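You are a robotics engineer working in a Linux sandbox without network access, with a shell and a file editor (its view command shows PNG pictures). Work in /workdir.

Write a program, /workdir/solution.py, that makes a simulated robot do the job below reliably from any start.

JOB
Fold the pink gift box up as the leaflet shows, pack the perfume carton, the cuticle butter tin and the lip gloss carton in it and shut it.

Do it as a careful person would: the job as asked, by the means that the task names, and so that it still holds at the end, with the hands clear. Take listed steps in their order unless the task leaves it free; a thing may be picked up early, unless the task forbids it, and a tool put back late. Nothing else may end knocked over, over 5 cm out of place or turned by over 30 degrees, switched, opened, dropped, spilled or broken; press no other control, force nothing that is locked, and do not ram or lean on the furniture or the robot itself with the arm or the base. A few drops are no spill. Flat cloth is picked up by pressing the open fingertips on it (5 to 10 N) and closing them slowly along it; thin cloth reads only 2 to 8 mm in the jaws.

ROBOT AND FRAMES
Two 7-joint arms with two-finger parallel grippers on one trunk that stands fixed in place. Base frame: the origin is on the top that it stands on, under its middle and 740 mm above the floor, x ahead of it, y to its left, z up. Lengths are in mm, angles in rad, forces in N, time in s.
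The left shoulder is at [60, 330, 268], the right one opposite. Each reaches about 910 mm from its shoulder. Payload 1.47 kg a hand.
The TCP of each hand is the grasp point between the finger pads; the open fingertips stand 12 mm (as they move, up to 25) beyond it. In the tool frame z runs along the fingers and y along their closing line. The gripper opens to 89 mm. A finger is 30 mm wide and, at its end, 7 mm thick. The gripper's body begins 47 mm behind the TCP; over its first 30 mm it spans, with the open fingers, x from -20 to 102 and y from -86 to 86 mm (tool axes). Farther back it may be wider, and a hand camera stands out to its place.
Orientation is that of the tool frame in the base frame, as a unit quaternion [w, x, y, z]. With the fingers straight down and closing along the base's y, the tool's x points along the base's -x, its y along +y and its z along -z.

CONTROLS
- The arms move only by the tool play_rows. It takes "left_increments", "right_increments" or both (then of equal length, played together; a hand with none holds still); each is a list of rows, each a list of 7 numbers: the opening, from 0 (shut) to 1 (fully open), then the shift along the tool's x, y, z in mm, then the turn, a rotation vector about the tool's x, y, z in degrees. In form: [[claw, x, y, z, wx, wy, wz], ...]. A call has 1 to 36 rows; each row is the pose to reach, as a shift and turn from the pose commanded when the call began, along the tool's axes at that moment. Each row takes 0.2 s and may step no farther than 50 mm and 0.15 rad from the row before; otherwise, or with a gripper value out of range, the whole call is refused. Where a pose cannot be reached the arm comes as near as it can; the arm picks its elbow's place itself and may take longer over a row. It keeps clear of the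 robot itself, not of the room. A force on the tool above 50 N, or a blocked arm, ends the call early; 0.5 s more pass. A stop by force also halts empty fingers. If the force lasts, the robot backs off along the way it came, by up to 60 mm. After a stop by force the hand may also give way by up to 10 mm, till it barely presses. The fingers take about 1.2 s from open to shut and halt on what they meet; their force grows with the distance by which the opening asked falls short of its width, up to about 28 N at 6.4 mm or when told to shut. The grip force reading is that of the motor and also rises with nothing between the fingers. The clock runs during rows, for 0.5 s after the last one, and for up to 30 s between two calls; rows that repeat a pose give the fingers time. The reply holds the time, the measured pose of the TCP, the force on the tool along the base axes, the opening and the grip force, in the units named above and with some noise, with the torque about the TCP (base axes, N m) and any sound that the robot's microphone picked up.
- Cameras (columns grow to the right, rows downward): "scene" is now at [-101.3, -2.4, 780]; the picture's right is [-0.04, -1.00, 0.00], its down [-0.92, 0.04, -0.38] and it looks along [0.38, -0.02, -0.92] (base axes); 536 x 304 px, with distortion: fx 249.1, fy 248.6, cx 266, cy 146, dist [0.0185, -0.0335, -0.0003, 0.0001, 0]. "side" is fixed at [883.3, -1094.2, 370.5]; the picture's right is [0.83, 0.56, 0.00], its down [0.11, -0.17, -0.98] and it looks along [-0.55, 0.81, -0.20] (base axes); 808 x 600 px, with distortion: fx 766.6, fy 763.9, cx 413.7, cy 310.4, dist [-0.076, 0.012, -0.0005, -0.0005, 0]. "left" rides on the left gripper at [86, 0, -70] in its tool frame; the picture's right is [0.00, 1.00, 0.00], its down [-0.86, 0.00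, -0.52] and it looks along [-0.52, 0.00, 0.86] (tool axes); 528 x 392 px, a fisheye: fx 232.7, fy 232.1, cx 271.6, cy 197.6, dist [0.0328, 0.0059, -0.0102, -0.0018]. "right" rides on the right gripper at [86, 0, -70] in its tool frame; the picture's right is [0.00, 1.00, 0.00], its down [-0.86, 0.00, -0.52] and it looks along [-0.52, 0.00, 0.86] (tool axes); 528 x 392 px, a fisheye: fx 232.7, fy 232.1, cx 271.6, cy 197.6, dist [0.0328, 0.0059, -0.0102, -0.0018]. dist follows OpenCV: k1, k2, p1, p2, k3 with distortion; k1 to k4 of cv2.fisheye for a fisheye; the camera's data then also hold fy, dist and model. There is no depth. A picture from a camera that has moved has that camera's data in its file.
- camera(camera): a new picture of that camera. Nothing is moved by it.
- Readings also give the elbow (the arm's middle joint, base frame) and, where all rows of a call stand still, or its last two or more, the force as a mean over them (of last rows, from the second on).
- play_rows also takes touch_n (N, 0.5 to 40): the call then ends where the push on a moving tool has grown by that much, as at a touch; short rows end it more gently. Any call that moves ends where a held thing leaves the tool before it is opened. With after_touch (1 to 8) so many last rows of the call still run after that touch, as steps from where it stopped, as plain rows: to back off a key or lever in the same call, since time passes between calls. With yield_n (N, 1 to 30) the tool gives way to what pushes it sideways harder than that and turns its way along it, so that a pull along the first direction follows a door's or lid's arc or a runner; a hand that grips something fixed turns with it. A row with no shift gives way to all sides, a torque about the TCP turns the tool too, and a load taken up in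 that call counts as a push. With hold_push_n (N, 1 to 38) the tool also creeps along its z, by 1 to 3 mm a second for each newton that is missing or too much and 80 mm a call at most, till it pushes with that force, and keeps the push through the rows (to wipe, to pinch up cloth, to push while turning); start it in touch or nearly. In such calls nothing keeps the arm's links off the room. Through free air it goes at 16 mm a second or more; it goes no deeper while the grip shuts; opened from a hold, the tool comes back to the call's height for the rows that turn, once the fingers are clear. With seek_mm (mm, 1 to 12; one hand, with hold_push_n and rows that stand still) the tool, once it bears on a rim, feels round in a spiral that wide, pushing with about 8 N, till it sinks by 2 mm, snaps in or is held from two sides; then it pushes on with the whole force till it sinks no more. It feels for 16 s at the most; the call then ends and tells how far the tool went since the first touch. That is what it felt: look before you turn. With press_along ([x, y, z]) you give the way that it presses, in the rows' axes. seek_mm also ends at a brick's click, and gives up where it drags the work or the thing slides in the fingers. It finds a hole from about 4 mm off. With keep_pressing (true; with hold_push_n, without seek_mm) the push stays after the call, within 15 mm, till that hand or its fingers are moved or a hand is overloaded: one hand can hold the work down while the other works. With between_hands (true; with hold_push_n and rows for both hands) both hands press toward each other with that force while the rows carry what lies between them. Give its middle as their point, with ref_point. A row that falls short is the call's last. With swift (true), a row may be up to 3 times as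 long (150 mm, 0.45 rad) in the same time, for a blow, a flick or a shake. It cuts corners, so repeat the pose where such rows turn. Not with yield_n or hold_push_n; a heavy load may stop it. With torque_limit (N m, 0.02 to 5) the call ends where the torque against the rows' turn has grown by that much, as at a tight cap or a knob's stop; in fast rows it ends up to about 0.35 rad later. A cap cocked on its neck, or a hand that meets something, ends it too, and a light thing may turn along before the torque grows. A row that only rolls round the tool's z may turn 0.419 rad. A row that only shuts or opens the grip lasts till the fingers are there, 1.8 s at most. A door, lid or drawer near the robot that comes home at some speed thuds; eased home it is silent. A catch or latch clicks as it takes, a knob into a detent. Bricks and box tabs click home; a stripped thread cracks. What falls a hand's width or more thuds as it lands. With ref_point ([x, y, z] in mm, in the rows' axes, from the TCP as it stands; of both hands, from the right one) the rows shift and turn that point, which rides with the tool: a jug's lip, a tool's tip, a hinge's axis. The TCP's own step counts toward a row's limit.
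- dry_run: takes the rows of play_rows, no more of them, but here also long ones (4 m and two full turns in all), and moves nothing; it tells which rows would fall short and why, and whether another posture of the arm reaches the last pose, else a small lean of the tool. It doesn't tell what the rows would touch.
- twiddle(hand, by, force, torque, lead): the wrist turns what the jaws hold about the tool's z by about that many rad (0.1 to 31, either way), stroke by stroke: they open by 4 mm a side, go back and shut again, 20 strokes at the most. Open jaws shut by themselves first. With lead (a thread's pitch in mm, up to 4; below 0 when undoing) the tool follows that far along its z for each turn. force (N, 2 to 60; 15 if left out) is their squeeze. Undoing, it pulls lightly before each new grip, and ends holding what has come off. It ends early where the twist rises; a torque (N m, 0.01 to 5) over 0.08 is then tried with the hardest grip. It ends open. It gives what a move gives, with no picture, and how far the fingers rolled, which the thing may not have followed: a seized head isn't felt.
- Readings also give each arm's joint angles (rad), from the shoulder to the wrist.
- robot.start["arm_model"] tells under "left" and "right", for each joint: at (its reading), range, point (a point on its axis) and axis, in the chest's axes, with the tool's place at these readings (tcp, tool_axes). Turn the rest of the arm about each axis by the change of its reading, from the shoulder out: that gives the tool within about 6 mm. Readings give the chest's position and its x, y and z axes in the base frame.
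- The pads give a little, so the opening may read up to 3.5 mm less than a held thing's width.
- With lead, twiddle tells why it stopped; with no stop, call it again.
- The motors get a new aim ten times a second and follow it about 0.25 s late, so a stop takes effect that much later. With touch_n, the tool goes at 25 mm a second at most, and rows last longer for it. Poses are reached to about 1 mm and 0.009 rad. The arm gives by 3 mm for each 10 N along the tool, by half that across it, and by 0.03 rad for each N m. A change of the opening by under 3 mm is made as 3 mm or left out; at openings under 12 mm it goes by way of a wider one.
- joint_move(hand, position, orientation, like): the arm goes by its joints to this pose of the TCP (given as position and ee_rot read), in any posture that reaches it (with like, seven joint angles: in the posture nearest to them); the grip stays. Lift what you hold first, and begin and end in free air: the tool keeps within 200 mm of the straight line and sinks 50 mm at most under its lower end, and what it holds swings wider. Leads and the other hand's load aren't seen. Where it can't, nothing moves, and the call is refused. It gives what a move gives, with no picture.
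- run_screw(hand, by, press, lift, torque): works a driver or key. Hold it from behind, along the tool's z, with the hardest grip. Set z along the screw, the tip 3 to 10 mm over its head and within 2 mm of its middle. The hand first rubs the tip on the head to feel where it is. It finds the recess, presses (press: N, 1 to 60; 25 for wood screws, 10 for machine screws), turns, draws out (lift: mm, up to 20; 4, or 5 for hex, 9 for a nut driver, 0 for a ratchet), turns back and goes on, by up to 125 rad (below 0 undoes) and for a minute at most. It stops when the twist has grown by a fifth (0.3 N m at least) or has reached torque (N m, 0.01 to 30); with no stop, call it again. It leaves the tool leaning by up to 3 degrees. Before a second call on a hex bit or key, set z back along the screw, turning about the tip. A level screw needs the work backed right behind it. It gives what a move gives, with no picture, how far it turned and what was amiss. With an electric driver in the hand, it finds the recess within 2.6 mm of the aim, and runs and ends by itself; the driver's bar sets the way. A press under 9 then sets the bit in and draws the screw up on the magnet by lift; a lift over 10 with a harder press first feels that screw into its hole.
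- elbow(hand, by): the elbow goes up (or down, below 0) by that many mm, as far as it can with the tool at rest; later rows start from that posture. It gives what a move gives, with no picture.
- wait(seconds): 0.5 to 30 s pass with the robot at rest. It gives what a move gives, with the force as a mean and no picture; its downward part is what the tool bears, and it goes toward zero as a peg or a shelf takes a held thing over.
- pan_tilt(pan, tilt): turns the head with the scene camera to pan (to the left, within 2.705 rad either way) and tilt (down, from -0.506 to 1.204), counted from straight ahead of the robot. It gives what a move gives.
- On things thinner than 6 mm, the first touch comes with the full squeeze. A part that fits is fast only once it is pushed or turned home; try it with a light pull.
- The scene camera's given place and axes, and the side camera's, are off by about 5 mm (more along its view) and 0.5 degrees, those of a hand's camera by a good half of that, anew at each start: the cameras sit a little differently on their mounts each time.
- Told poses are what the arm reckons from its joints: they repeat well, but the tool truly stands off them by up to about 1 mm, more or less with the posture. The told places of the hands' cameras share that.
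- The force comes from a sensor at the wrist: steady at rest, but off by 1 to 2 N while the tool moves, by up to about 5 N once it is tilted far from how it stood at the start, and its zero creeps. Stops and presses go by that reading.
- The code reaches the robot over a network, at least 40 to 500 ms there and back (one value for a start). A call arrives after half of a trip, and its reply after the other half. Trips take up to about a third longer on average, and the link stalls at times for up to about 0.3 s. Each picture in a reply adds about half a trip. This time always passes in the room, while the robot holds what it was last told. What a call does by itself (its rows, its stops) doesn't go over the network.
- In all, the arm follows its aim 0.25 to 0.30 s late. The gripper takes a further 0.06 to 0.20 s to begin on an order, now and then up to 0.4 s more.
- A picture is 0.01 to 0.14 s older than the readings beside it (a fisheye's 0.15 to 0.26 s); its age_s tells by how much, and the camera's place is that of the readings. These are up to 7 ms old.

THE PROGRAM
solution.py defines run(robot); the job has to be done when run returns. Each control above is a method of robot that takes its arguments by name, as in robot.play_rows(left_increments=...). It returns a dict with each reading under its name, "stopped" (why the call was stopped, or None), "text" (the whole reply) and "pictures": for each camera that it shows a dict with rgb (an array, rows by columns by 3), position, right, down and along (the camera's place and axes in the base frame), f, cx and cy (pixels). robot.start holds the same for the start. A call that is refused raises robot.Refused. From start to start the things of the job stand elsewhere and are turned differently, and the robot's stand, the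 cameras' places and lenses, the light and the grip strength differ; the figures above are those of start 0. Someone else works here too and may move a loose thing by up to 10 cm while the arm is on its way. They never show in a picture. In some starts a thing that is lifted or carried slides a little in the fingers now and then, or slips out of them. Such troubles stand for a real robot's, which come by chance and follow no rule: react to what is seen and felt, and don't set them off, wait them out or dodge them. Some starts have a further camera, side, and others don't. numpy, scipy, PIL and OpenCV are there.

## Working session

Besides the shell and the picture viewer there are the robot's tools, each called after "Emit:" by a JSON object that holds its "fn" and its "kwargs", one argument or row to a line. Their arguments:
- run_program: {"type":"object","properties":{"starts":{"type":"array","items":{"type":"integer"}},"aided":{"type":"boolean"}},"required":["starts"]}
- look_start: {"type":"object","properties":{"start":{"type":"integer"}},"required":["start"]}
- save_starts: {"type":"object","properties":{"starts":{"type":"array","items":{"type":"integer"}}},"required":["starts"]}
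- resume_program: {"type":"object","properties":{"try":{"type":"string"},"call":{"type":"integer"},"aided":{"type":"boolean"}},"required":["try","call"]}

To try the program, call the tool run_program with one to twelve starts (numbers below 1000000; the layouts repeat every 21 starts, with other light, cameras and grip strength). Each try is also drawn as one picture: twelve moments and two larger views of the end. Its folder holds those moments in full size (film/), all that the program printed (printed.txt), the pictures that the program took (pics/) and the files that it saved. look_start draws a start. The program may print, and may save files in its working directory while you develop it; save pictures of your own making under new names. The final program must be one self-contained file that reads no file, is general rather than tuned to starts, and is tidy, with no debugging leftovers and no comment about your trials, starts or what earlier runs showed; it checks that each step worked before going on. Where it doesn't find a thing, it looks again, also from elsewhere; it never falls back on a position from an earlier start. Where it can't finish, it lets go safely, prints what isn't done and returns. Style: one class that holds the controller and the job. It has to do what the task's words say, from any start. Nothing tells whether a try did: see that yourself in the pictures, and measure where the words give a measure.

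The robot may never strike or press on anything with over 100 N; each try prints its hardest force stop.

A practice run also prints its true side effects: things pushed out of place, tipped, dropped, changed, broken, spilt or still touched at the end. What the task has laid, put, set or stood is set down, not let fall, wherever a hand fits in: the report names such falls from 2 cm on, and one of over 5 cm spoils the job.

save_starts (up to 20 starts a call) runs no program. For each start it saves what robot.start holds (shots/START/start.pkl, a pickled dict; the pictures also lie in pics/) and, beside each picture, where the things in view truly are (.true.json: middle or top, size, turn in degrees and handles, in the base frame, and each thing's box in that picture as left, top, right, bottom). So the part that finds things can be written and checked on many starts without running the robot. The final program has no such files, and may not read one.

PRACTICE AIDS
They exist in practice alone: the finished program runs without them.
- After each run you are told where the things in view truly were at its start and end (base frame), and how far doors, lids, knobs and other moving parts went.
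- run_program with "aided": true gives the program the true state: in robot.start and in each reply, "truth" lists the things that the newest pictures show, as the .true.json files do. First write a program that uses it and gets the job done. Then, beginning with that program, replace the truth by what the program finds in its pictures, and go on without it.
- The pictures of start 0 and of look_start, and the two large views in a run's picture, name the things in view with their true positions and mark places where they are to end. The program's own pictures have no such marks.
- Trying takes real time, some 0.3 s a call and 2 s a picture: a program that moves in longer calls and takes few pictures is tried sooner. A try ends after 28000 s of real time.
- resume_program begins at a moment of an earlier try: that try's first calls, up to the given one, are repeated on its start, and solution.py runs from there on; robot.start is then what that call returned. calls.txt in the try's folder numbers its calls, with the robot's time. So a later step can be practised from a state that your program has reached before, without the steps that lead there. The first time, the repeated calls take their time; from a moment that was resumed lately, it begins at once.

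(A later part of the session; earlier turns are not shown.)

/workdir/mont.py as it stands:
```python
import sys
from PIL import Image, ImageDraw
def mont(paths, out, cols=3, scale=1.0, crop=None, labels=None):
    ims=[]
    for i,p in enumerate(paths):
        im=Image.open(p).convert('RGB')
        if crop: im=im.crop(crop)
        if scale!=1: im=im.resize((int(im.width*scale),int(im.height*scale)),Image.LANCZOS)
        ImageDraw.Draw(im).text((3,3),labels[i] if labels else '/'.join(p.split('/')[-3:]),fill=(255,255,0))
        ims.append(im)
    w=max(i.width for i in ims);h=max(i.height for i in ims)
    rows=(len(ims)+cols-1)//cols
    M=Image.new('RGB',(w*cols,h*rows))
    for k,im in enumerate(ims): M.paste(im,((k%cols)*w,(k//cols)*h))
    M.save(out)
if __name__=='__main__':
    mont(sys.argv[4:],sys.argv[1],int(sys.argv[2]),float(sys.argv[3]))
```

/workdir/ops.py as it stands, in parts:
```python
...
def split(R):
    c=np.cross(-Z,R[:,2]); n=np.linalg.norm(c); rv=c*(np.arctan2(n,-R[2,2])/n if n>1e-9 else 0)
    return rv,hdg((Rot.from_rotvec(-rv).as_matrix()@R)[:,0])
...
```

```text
truly, parts that move: pink gift box right front ear turns from 90 (shut) to 0 (open) degrees: -0 at the start, -4.7 to 144.3 on the way, 89.5 at the end; pink gift box front wall turns from 90 (shut) to 0 (open) degrees: 0 at the start, 0 to 137.1 on the way, 89.2 at the end; pink gift box right inner wall turns from 90 (shut) to 0 (open) degrees: 0 at the start, 0 to 108.1 on the way, 85 at the end; pink gift box right outer wall turns from 90 (shut) to 0 (open) degrees: -0 at the start, -0 to 90.4 on the way, 89.6 at the end; pink gift box left front ear turns from 90 (shut) to 0 (open) degrees: -0 at the start, -4.7 to 141.9 on the way, 89.5 at the end; pink gift box right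 wall top turns from 90 (shut) to 0 (open) degrees: 0 at the start, 0 to 98.1 on the way, 94.4 at the end; pink gift box left outer wall turns from 90 (shut) to 0 (open) degrees: -0 at the start, -0.1 to 90.4 on the way, 89.6 at the end; pink gift box right back ear turns from 90 (shut) to 0 (open) degrees: 0 at the start, -1 to 134.7 on the way, 89.5 at the end
The box is folded, packed and shut.

start 641: the program ran to its end; ended at 2353 s after 912 calls; force stops 1, the hardest at 50 N; side effects: none; picture: runs/096_start641/film.png
truly, at the start (base frame, mm): pink gift box middle [103.0, -153.0, 2.0], turned -92.0 degrees; perfume carton middle [155.0, -503.0, 13.0], turned 95.0 degrees; pink gift box inside top [107.0, -153.0, 3.0], turned -92.0 degrees; cuticle butter tin middle [234.0, -496.0, 13.0], turned 95.0 degrees; lip gloss carton middle [85.0, -510.0, 13.0], turned 95.0 degrees; gift box leaflet middle [486.0, -153.0, 133.0], turned -90.0 degrees; pink gift box left lid wing middle [276.0, -54.0, 2.0], turned to 0.0 degrees (shut 90.0, open 0.0); pink gift box tuck flap middle [352.0, -162.0, 2.0], turned to -0.0 degrees (shut 90.0, open 0.0); present tray middle [165.0, -502.0, 5.0], turned 95.0 degrees; pink gift box lid middle [272.0, -159.0, 2.0], turned to -0.0 degrees (shut 90.0, open 0.0); pink gift box left back ear middle [191.0, -42.0, 2.0], turned to 0.0 degrees (shut 90.0, open 0.0); pink gift box back wall middle [188.0, -156.0, 2.0], turned to -0.0 degrees (shut 90.0, open 0.0); pink gift box right lid wing middle [268.0, -264.0, 2.0], turned to 0.0 degrees (shut 90.0, open 0.0); pink gift box left outer wall middle [108.0, -28.0, 2.0], turned to -0.0 degrees (shut 90.0, open 0.0); pink gift box left wall top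 middle [109.0, 7.0, 2.0], turned to 0.0 degrees (shut 90.0, open 0.0); pink gift box right inner wall middle [95.0, -347.0, 2.0], turned to 0.0 degrees (shut 90.0, open 0.0)
truly, at the end (base frame, mm): pink gift box middle [309.0, -201.0, 2.0], turned 92.0 degrees; perfume carton middle [301.0, -147.0, 12.0], turned -179.0 degrees; pink gift box inside top [305.0, -201.0, 3.0], turned 92.0 degrees; cuticle butter tin middle [288.0, -202.0, 12.0], turned -158.0 degrees; lip gloss carton middle [306.0, -254.0, 12.0], turned -178.0 degrees; pink gift box left wall top middle [312.0, -291.0, 64.0], turned to 91.8 degrees (shut 90.0, open 0.0); pink gift box left front ear middle [342.0, -290.0, 32.0], turned to 89.5 degrees (shut 90.0, open 0.0); pink gift box left lid wing middle [310.0, -283.0, 39.0], turned to 89.0 degrees (shut 90.0, open 0.0); pink gift box lid middle [309.0, -201.0, 62.0], turned to 91.2 degrees (shut 90.0, open 0.0); pink gift box left inner wall middle [311.0, -287.0, 33.0], turned to 87.5 degrees (shut 90.0, open 0.0); pink gift box left outer wall middle [312.0, -294.0, 33.0], turned to 89.6 degrees (shut 90.0, open 0.0); pink gift box front wall middle [363.0, -199.0, 33.0], turned to 89.2 degrees (shut 90.0, open 0.0); pink gift box tuck flap middle [360.0, -199.0, 32.0], turned to 88.4 degrees (shut 90.0, open 0.0); gift box leaflet middle [492.0, -153.0, 133.0], turned -91.0 degrees; pink gift box left back ear middle [282.0, -292.0, 31.0], turned to 89.5 degrees (shut 90.0, open 0.0); pink gift box back wall middle [256.0, -202.0, 33.0], turned to 91.2 degrees (shut 90.0, open 0.0)
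truly, parts that move: pink gift box left lid wing turns from 90 (shut) to 0 (open) degrees: 0 at the start, -0.1 to 149.7 on the way, 89 at the end; pink gift box tuck flap turns from 90 (shut) to 0 (open) degrees: -0 at the start, -0 to 139.7 on the way, 88.4 at the end; pink gift box lid turns from 90 (shut) to 0 (open) degrees: -0 at the start, -34.9 to 91.3 on the way, 91.2 at the end; pink gift box left back ear turns from 90 (shut) to 0 (open) degrees: 0 at the start, -7.9 to 140.3 on the way, 89.5 at the end; pink gift box back wall turns from 90 (shut) to 0 (open) degrees: -0 at the start, -0.1 to 140 on the way, 91.2 at the end; pink gift box right lid wing turns from 90 (shut) to 0 (open) degrees: 0 at the start, 0 to 151.2 on the way, 89.5 at the end; pink gift box left outer wall turns from 90 (shut) to 0 (open) degrees: -0 at the start, -0 to 90.4 on the way, 89.6 at the end; pink gift box left wall top turns from 90 (shut) to 0 (open) degrees: 0 at the start, -1 to 97.8 on the way, 91.8 at the end
446 s: trying again to bend the tuck flap: stopped in row 7 (right hand): the force on the tool passed its limit at 50 N (the readings are from after the stop); the commanded pose is now the measured one
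The box is folded, packed and shut.

start 643: the program ran to its end; ended at 2043 s after 858 calls; force stops 0; side effects: none; picture: runs/096_start643/film.png
truly, at the start (base frame, mm): pink gift box middle [152.0, -106.0, 2.0], turned 107.0 degrees; perfume carton middle [224.0, 256.0, 13.0], turned 180.0 degrees; pink gift box inside top [148.0, -108.0, 3.0], turned 107.0 degrees; cuticle butter tin middle [225.0, 336.0, 13.0], turned 180.0 degrees; lip gloss carton middle [223.0, 186.0, 13.0], turned 180.0 degrees; pink gift box front wall middle [234.0, -82.0, 2.0], turned to 0.0 degrees (shut 90.0, open 0.0); pink gift box right front ear middle [200.0, 27.0, 2.0], turned to -0.0 degrees (shut 90.0, open 0.0); pink gift box left front ear middle [265.0, -191.0, 2.0], turned to -0.0 degrees (shut 90.0, open 0.0); present tray middle [224.0, 266.0, 5.0], turned 180.0 degrees
truly, at the end (base frame, mm): pink gift box middle [199.0, -98.0, 2.0], turned -165.0 degrees; perfume carton middle [249.0, -95.0, 12.0], turned -75.0 degrees; pink gift box inside top [200.0, -102.0, 3.0], turned -165.0 degrees; cuticle butter tin middle [201.0, -121.0, 12.0], turned -48.0 degrees; lip gloss carton middle [147.0, -115.0, 12.0], turned -76.0 degrees; pink gift box lid middle [199.0, -98.0, 62.0], turned to 91.5 degrees (shut 90.0, open 0.0); pink gift box front wall middle [185.0, -45.0, 33.0], turned to 89.4 degrees (shut 90.0, open 0.0); pink gift box tuck flap middle [186.0, -48.0, 32.0], turned to 88.1 degrees (shut 90.0, open 0.0); pink gift box right wall top middle [112.0, -121.0, 64.0], turned to 94.2 degrees (shut 90.0, open 0.0); pink gift box left wall top middle [286.0, -74.0, 64.0], turned to 91.9 degrees (shut 90.0, open 0.0); pink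 gift box right lid wing middle [120.0, -120.0, 39.0], turned to 90.7 degrees (shut 90.0, open 0.0); pink gift box left lid wing middle [279.0, -77.0, 39.0], turned to 89.0 degrees (shut 90.0, open 0.0); pink gift box right front ear middle [104.0, -92.0, 32.0], turned to 89.5 degrees (shut 90.0, open 0.0); pink gift box back wall middle [213.0, -149.0, 33.0], turned to 91.0 degrees (shut 90.0, open 0.0); pink gift box left front ear middle [278.0, -45.0, 32.0], turned to 89.5 degrees (shut 90.0, open 0.0); pink gift box right inner wall middle [116.0, -120.0, 33.0], turned to 85.1 degrees (shut 90.0, open 0.0)
truly, parts that move: pink gift box front wall turns from 90 (shut) to 0 (open) degrees: 0 at the start, 0 to 143.8 on the way, 89.4 at the end; pink gift box right front ear turns from 90 (shut) to 0 (open) degrees: -0 at the start, -20.5 to 138.2 on the way, 89.5 at the end; pink gift box left front ear turns from 90 (shut) to 0 (open) degrees: -0 at the start, -20.5 to 138.6 on the way, 89.5 at the end; pink gift box left wall top turns from 90 (shut) to 0 (open) degrees: 0 at the start, -0.1 to 98.1 on the way, 91.9 at the end; pink gift box left outer wall turns from 90 (shut) to 0 (open) degrees: -0 at the start, -0 to 90.4 on the way, 89.6 at the end; pink gift box left inner wall turns from 90 (shut) to 0 (open) degrees: 0 at the start, 0 to 109.1 on the way, 87.5 at the end; pink gift box left back ear turns from 90 (shut) to 0 (open) degrees: 0 at the start, -1 to 137.6 on the way, 89.5 at the end; pink gift box back wall turns from 90 (shut) to 0 (open) degrees: -0 at the start, -0.1 to 139.9 on the way, 91 at the end
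280 s: trying again to fold the front wall up: stopped in row 16 (left hand): the arm was blocked (forearm on something outside); the commanded pose is now the measured one
363 s: trying again to fold the front wall up: the front wall slipped off the fingertip
The box is folded, packed and shut.

start 644: the program ran to its end; ended at 2168 s after 859 calls; force stops 0; side effects: none; picture: runs/096_start644/film.png
truly, at the start (base frame, mm): pink gift box middle [113.0, -123.0, 2.0], turned -86.0 degrees; perfume carton middle [233.0, -525.0, 13.0], turned -132.0 degrees; pink gift box inside top [117.0, -123.0, 3.0], turned -86.0 degrees; cuticle butter tin middle [173.0, -471.0, 13.0], turned -132.0 degrees; lip gloss carton middle [285.0, -572.0, 13.0], turned -132.0 degrees; gift box leaflet middle [491.0, -157.0, 133.0], turned -86.0 degrees; pink gift box tuck flap middle [362.0, -106.0, 2.0], turned to -0.0 degrees (shut 90.0, open 0.0); pink gift box lid middle [282.0, -111.0, 2.0], turned to -0.0 degrees (shut 90.0, open 0.0); pink gift box left lid wing middle [274.0, -6.0, 2.0], turned to 0.0 degrees (shut 90.0, open 0.0); present tray middle [225.0, -518.0, 5.0], turned -132.0 degrees; pink gift box right lid wing middle [289.0, -216.0, 2.0], turned to 0.0 degrees (shut 90.0, open 0.0); pink gift box back wall middle [198.0, -117.0, 2.0], turned to -0.0 degrees (shut 90.0, open 0.0); pink gift box left back ear middle [188.0, -4.0, 2.0], turned to 0.0 degrees (shut 90.0, open 0.0); pink gift box right back ear middle [205.0, -231.0, 2.0], turned to 0.0 degrees (shut 90.0, open 0.0); pink gift box left outer wall middle [104.0, 1.0, 2.0], turned to -0.0 degrees (shut 90.0, open 0.0); pink gift box right inner wall middle [126.0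, -317.0, 2.0], turned to 0.0 degrees (shut 90.0, open 0.0)
truly, at the end (base frame, mm): pink gift box middle [302.0, -197.0, 2.0], turned 90.0 degrees; perfume carton middle [296.0, -139.0, 12.0], turned -1.0 degrees; pink gift box inside top [298.0, -197.0, 3.0], turned 90.0 degrees; lip gloss carton middle [297.0, -250.0, 12.0], turned 0.0 degrees; pink gift box left wall top middle [302.0, -287.0, 64.0], turned to 91.8 degrees (shut 90.0, open 0.0); pink gift box left front ear middle [332.0, -287.0, 32.0], turned to 89.5 degrees (shut 90.0, open 0.0); pink gift box left lid wing middle [301.0, -280.0, 39.0], turned to 89.0 degrees (shut 90.0, open 0.0); pink gift box left outer wall middle [302.0, -291.0, 33.0], turned to 89.6 degrees (shut 90.0, open 0.0); pink gift box left inner wall middle [302.0, -284.0, 33.0], turned to 87.5 degrees (shut 90.0, open 0.0); pink gift box left back ear middle [272.0, -287.0, 31.0], turned to 89.5 degrees (shut 90.0, open 0.0); pink gift box lid middle [302.0, -197.0, 62.0], turned to 91.2 degrees (shut 90.0, open 0.0); gift box leaflet middle [494.0, -157.0, 133.0], turned -87.0 degrees; pink gift box front wall middle [356.0, -197.0, 33.0], turned to 89.2 degrees (shut 90.0, open 0.0); pink gift box tuck flap middle [353.0, -197.0, 32.0], turned to 88.4 degrees (shut 90.0, open 0.0); pink gift box back wall middle [248.0, -197.0, 33.0], turned to 91.2 degrees (shut 90.0, open 0.0); present tray middle [225.0, -518.0, 5.0], turned -132.0 degrees
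truly, parts that move: pink gift box tuck flap turns from 90 (shut) to 0 (open) degrees: -0 at the start, -0 to 142.5 on the way, 88.4 at the end; pink gift box lid turns from 90 (shut) to 0 (open) degrees: -0 at the start, -36.2 to 91.4 on the way, 91.2 at the end; pink gift box left lid wing turns from 90 (shut) to 0 (open) degrees: 0 at the start, 0 to 147.7 on the way, 89 at the end; pink gift box right lid wing turns from 90 (shut) to 0 (open) degrees: 0 at the start, 0 to 152.1 on the way, 89.2 at the end; pink gift box back wall turns from 90 (shut) to 0 (open) degrees: -0 at the start, -0.1 to 140.4 on the way, 91.2 at the end; pink gift box left back ear turns from 90 (shut) to 0 (open) degrees: 0 at the start, -8.7 to 139.1 on the way, 89.5 at the end; pink gift box right back ear turns from 90 (shut) to 0 (open) degrees: 0 at the start, -0.9 to 141.1 on the way, 89.5 at the end; pink gift box left outer wall turns from 90 (shut) to 0 (open) degrees: -0 at the start, -0 to 90.4 on the way, 89.6 at the end
1508 s: trying again to pack the cuticle butter tin: the fingers did not come down beside the cuticle butter tin
The box is folded, packed and shut.

start 645: the program ran to its end; ended at 2183 s after 807 calls; force stops 0; side effects: none; picture: runs/096_start645/film.png
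truly, at the start (base frame, mm): pink gift box middle [209.0, -132.0, 2.0], turned 101.0 degrees; perfume carton middle [111.0, 189.0, 13.0], turned 90.0 degrees; pink gift box inside top [205.0, -133.0, 3.0], turned 101.0 degrees; cuticle butter tin middle [191.0, 188.0, 13.0], turned 90.0 degrees; lip gloss carton middle [41.0, 189.0, 13.0], turned 90.0 degrees; pink gift box front wall middle [292.0, -115.0, 2.0], turned to 0.0 degrees (shut 90.0, open 0.0); pink gift box right front ear middle [269.0, -4.0, 2.0], turned to -0.0 degrees (shut 90.0, open 0.0); pink gift box left front ear middle [314.0, -227.0, 2.0], turned to -0.0 degrees (shut 90.0, open 0.0); pink gift box right outer wall middle [184.0, -10.0, 2.0], turned to -0.0 degrees (shut 90.0, open 0.0); pink gift box right wall top middle [177.0, 25.0, 2.0], turned to 0.0 degrees (shut 90.0, open 0.0); pink gift box right inner wall middle [170.0, 58.0, 2.0], turned to 0.0 degrees (shut 90.0, open 0.0); pink gift box left outer wall middle [234.0, -255.0, 2.0], turned to -0.0 degrees (shut 90.0, open 0.0); pink gift box left wall top middle [240.0, -289.0, 2.0], turned to 0.0 degrees (shut 90.0, open 0.0); pink gift box back wall middle [125.0, -149.0, 2.0], turned to -0.0 degrees (shut 90.0, open 0.0); pink gift box right back ear middle [104.0, -37.0, 2.0], turned to 0.0 degrees (shut 90.0, open 0.0); pink gift box left inner wall middle [247.0, -322.0, 2.0], turned to 0.0 degrees (shut 90.0, open 0.0)
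truly, at the end (base frame, mm): pink gift box middle [281.0, -161.0, 2.0], turned 90.0 degrees; perfume carton middle [270.0, -217.0, 12.0], turned -177.0 degrees; pink gift box inside top [277.0, -161.0, 3.0], turned 90.0 degrees; cuticle butter tin middle [259.0, -158.0, 12.0], turned 135.0 degrees; lip gloss carton middle [281.0, -104.0, 12.0], turned -179.0 degrees; pink gift box left wall top middle [282.0, -251.0, 64.0], turned to 92.5 degrees (shut 90.0, open 0.0); pink gift box left outer wall middle [282.0, -254.0, 33.0], turned to 89.6 degrees (shut 90.0, open 0.0); pink gift box left front ear middle [312.0, -251.0, 32.0], turned to 89.5 degrees (shut 90.0, open 0.0); pink gift box left lid wing middle [281.0, -243.0, 39.0], turned to 89.0 degrees (shut 90.0, open 0.0); pink gift box left inner wall middle [282.0, -247.0, 33.0], turned to 86.8 degrees (shut 90.0, open 0.0); pink gift box left back ear middle [252.0, -251.0, 31.0], turned to 89.5 degrees (shut 90.0, open 0.0); pink gift box lid middle [281.0, -161.0, 62.0], turned to 91.3 degrees (shut 90.0, open 0.0); pink gift box front wall middle [336.0, -161.0, 33.0], turned to 89.2 degrees (shut 90.0, open 0.0); pink gift box tuck flap middle [333.0, -161.0, 32.0], turned to 88.3 degrees (shut 90.0, open 0.0); pink gift box back wall middle [228.0, -161.0, 33.0], turned to 91.2 degrees (shut 90.0, open 0.0); pink gift box right wall top middle [281.0, -71.0, 64.0], turned to 93.3 degrees (shut 90.0, open 0.0)
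truly, parts that move: pink gift box front wall turns from 90 (shut) to 0 (open) degrees: 0 at the start, 0 to 140.6 on the way, 89.2 at the end; pink gift box right front ear turns from 90 (shut) to 0 (open) degrees: -0 at the start, -11.8 to 139.4 on the way, 89.5 at the end; pink gift box left front ear turns from 90 (shut) to 0 (open) degrees: -0 at the start, -11.8 to 143 on the way, 89.5 at the end; pink gift box right outer wall turns from 90 (shut) to 0 (open) degrees: -0 at the start, -0 to 90.4 on the way, 89.6 at the end; pink gift box right wall top turns from 90 (shut) to 0 (open) degrees: 0 at the start, 0 to 95.1 on the way, 93.3 at the end; pink gift box right inner wall turns from 90 (shut) to 0 (open) degrees: 0 at the start, 0 to 108.1 on the way, 86 at the end; pink gift box left outer wall turns from 90 (shut) to 0 (open) degrees: -0 at the start, -0 to 90.4 on the way, 89.6 at the end; pink gift box left wall top turns from 90 (shut) to 0 (open) degrees: 0 at the start, -1.1 to 97.9 on the way, 92.5 at the end
1599 s: trying again to pack the lip gloss carton: the lip gloss carton is not where it was
1622 s: trying again to pack the lip gloss carton: the lip gloss carton is not where it was
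1648 s: trying again to pack the lip gloss carton: the lip gloss carton is not where it was
1660 s: trying again to pack the lip gloss carton: the lip gloss carton is not where it was
1680 s: trying again to pack the lip gloss carton: the lip gloss carton is not where it was
The box is folded, packed and shut.

start 647: the program ran to its end; ended at 2451 s after 951 calls; force stops 0; side effects: none; picture: runs/096_start647/film.png
truly, at the start (base frame, mm): pink gift box middle [142.0, 83.0, 2.0], turned 111.0 degrees; perfume carton middle [75.0, 504.0, 13.0], turned 83.0 degrees; pink gift box inside top [138.0, 82.0, 3.0], turned 111.0 degrees; cuticle butter tin middle [154.0, 495.0, 13.0], turned 83.0 degrees; lip gloss carton middle [5.0, 513.0, 13.0], turned 83.0 degrees; pink gift box left front ear middle [261.0, 7.0, 2.0], turned to -0.0 degrees (shut 90.0, open 0.0); present tray middle [85.0, 503.0, 5.0], turned 83.0 degrees; pink gift box front wall middle [221.0, 114.0, 2.0], turned to 0.0 degrees (shut 90.0, open 0.0); pink gift box left outer wall middle [186.0, -34.0, 2.0], turned to -0.0 degrees (shut 90.0, open 0.0); pink gift box left wall top middle [198.0, -66.0, 2.0], turned to 0.0 degrees (shut 90.0, open 0.0); pink gift box left inner wall middle [211.0, -98.0, 2.0], turned to 0.0 degrees (shut 90.0, open 0.0); pink gift box right front ear middle [180.0, 220.0, 2.0], turned to -0.0 degrees (shut 90.0, open 0.0); pink gift box left back ear middle [103.0, -53.0, 2.0], turned to 0.0 degrees (shut 90.0, open 0.0); pink gift box right outer wall middle [97.0, 200.0, 2.0], turned to -0.0 degrees (shut 90.0, open 0.0); pink gift box back wall middle [62.0, 53.0, 2.0], turned to -0.0 degrees (shut 90.0, open 0.0)
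truly, at the end (base frame, mm): pink gift box middle [179.0, 60.0, 2.0], turned -150.0 degrees; perfume carton middle [227.0, 76.0, 12.0], turned 119.0 degrees; pink gift box inside top [181.0, 57.0, 3.0], turned -150.0 degrees; cuticle butter tin middle [186.0, 39.0, 12.0], turned -174.0 degrees; lip gloss carton middle [132.0, 30.0, 12.0], turned 119.0 degrees; pink gift box left wall top middle [257.0, 105.0, 64.0], turned to 91.9 degrees (shut 90.0, open 0.0); pink gift box lid middle [179.0, 60.0, 62.0], turned to 91.5 degrees (shut 90.0, open 0.0); pink gift box left lid wing middle [251.0, 100.0, 39.0], turned to 89.0 degrees (shut 90.0, open 0.0); pink gift box left front ear middle [242.0, 131.0, 32.0], turned to 89.5 degrees (shut 90.0, open 0.0); pink gift box left inner wall middle [254.0, 103.0, 33.0], turned to 87.5 degrees (shut 90.0, open 0.0); pink gift box left outer wall middle [260.0, 107.0, 33.0], turned to 89.6 degrees (shut 90.0, open 0.0); pink gift box front wall middle [152.0, 108.0, 33.0], turned to 89.4 degrees (shut 90.0, open 0.0); pink gift box tuck flap middle [153.0, 105.0, 32.0], turned to 88.1 degrees (shut 90.0, open 0.0); pink gift box left back ear middle [272.0, 79.0, 31.0], turned to 89.5 degrees (shut 90.0, open 0.0); pink gift box back wall middle [205.0, 14.0, 33.0], turned to 91.0 degrees (shut 90.0, open 0.0); pink gift box right wall top middle [100.0, 16.0, 64.0], turned to 93.6 degrees (shut 90.0, open 0.0)
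truly, parts that move: pink gift box left front ear turns from 90 (shut) to 0 (open) degrees: -0 at the start, -6.8 to 141.4 on the way, 89.5 at the end; pink gift box front wall turns from 90 (shut) to 0 (open) degrees: 0 at the start, 0 to 138.2 on the way, 89.4 at the end; pink gift box left outer wall turns from 90 (shut) to 0 (open) degrees: -0 at the start, -0 to 90.4 on the way, 89.6 at the end; pink gift box left wall top turns from 90 (shut) to 0 (open) degrees: 0 at the start, -0.7 to 97.3 on the way, 91.9 at the end; pink gift box left inner wall turns from 90 (shut) to 0 (open) degrees: 0 at the start, -0.6 to 109.2 on the way, 87.5 at the end; pink gift box right front ear turns from 90 (shut) to 0 (open) degrees: -0 at the start, -6.8 to 138.5 on the way, 89.5 at the end; pink gift box left back ear turns from 90 (shut) to 0 (open) degrees: 0 at the start, -1.1 to 135.3 on the way, 89.5 at the end; pink gift box right outer wall turns from 90 (shut) to 0 (open) degrees: -0 at the start, -0 to 90.4 on the way, 89.6 at the end
The box is folded, packed and shut.

start 649: the program ran to its end; ended at 2427 s after 857 calls; force stops 0; side effects: none; picture: runs/096_start649/film.png
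truly, at the start (base frame, mm): pink gift box middle [112.0, -170.0, 2.0], turned -91.0 degrees; perfume carton middle [110.0, -569.0, 13.0], turned -149.0 degrees; pink gift box inside top [116.0, -170.0, 3.0], turned -91.0 degrees; cuticle butter tin middle [69.0, -500.0, 13.0], turned -149.0 degrees; lip gloss carton middle [146.0, -629.0, 13.0], turned -149.0 degrees; gift box leaflet middle [487.0, -161.0, 133.0], turned -92.0 degrees; pink gift box tuck flap middle [361.0, -175.0, 2.0], turned to -0.0 degrees (shut 90.0, open 0.0); pink gift box left lid wing middle [283.0, -68.0, 2.0], turned to 0.0 degrees (shut 90.0, open 0.0); present tray middle [105.0, -560.0, 5.0], turned -149.0 degrees; pink gift box lid middle [281.0, -173.0, 2.0], turned to -0.0 degrees (shut 90.0, open 0.0); pink gift box left back ear middle [198.0, -58.0, 2.0], turned to 0.0 degrees (shut 90.0, open 0.0); pink gift box back wall middle [197.0, -172.0, 2.0], turned to -0.0 degrees (shut 90.0, open 0.0); pink gift box right lid wing middle [279.0, -278.0, 2.0], turned to 0.0 degrees (shut 90.0, open 0.0); pink gift box right inner wall middle [108.0, -364.0, 2.0], turned to 0.0 degrees (shut 90.0, open 0.0); pink gift box left wall top middle [115.0, -10.0, 2.0], turned to 0.0 degrees (shut 90.0, open 0.0); pink gift box left outer wall middle [114.0, -45.0, 2.0], turned to -0.0 degrees (shut 90.0, open 0.0)
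truly, at the end (base frame, mm): pink gift box middle [303.0, -198.0, 2.0], turned 91.0 degrees; perfume carton middle [292.0, -146.0, 12.0], turned 2.0 degrees; pink gift box inside top [299.0, -198.0, 3.0], turned 91.0 degrees; cuticle butter tin middle [279.0, -200.0, 12.0], turned -117.0 degrees; lip gloss carton middle [299.0, -252.0, 12.0], turned -177.0 degrees; pink gift box left wall top middle [304.0, -288.0, 64.0], turned to 92.0 degrees (shut 90.0, open 0.0); pink gift box left lid wing middle [303.0, -280.0, 39.0], turned to 89.0 degrees (shut 90.0, open 0.0); pink gift box left outer wall middle [304.0, -291.0, 33.0], turned to 89.6 degrees (shut 90.0, open 0.0); pink gift box left inner wall middle [304.0, -284.0, 33.0], turned to 87.3 degrees (shut 90.0, open 0.0); pink gift box left back ear middle [275.0, -288.0, 31.0], turned to 89.5 degrees (shut 90.0, open 0.0); pink gift box lid middle [303.0, -198.0, 62.0], turned to 91.3 degrees (shut 90.0, open 0.0); gift box leaflet middle [488.0, -162.0, 133.0], turned -93.0 degrees; pink gift box front wall middle [357.0, -197.0, 33.0], turned to 89.2 degrees (shut 90.0, open 0.0); pink gift box tuck flap middle [354.0, -197.0, 32.0], turned to 88.3 degrees (shut 90.0, open 0.0); pink gift box back wall middle [249.0, -199.0, 33.0], turned to 91.2 degrees (shut 90.0, open 0.0); pink gift box right wall top middle [301.0, -108.0, 64.0], turned to 94.1 degrees (shut 90.0, open 0.0)
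truly, parts that move: pink gift box tuck flap turns from 90 (shut) to 0 (open) degrees: -0 at the start, -0 to 146.9 on the way, 88.3 at the end; pink gift box left lid wing turns from 90 (shut) to 0 (open) degrees: 0 at the start, 0 to 150.9 on the way, 89 at the end; pink gift box lid turns from 90 (shut) to 0 (open) degrees: -0 at the start, -36 to 91.3 on the way, 91.3 at the end; pink gift box left back ear turns from 90 (shut) to 0 (open) degrees: 0 at the start, -5.4 to 141 on the way, 89.5 at the end; pink gift box back wall turns from 90 (shut) to 0 (open) degrees: -0 at the start, -0.1 to 138.3 on the way, 91.2 at the end; pink gift box right lid wing turns from 90 (shut) to 0 (open) degrees: 0 at the start, -4.1 to 151 on the way, 89.2 at the end; pink gift box right inner wall turns from 90 (shut) to 0 (open) degrees: 0 at the start, 0 to 109.7 on the way, 85.2 at the end; pink gift box left wall top turns from 90 (shut) to 0 (open) degrees: 0 at the start, -1 to 96.7 on the way, 92 at the end
The box is folded, packed and shut.
```

```bash
cd /workdir; cmp solution.py v/solution_096.py && echo same; python - <<'E'
import glob
from mont import mont
def pics(s): return sorted(glob.glob(f'runs/096_start{s}/pics/*.png'),key=lambda p:int(p.split('/')[-1].split('_')[0]))
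a,b=pics(635),pics(644)
mont(a[-3:]+b[-24:-15],'v/m.png',4,.6)
E
```

```text
same
```

View /workdir/v/m.png

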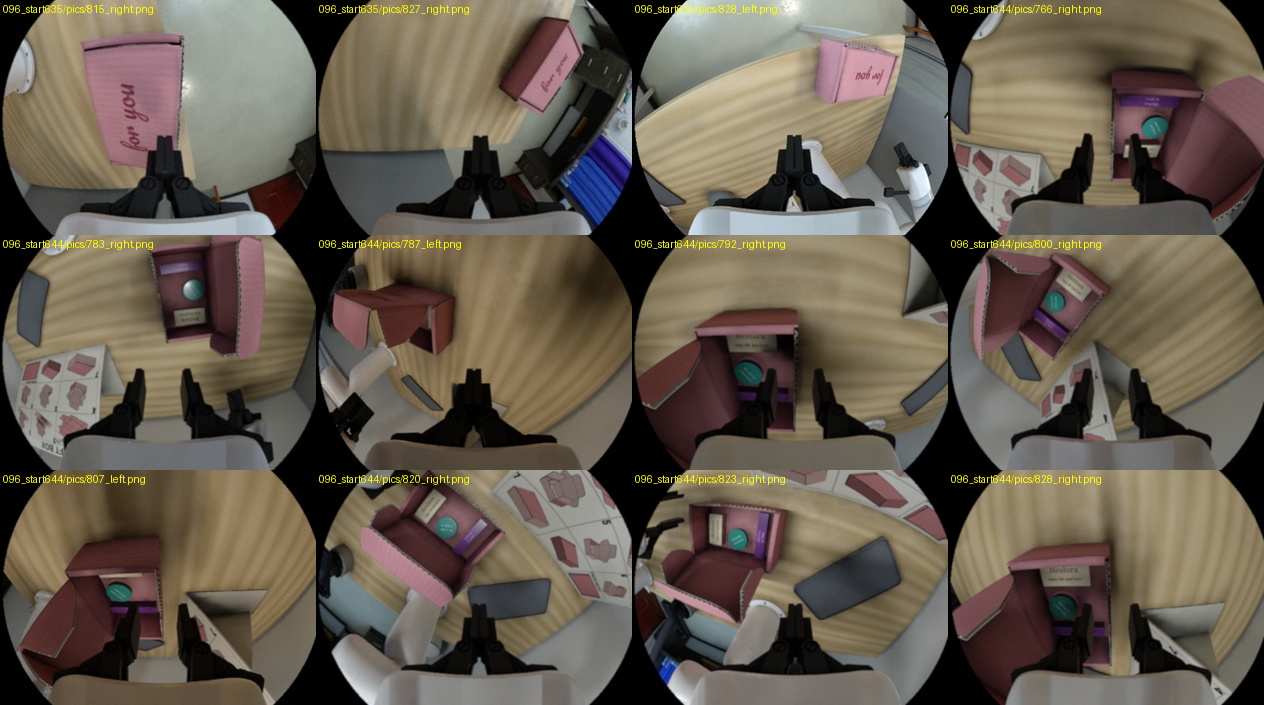

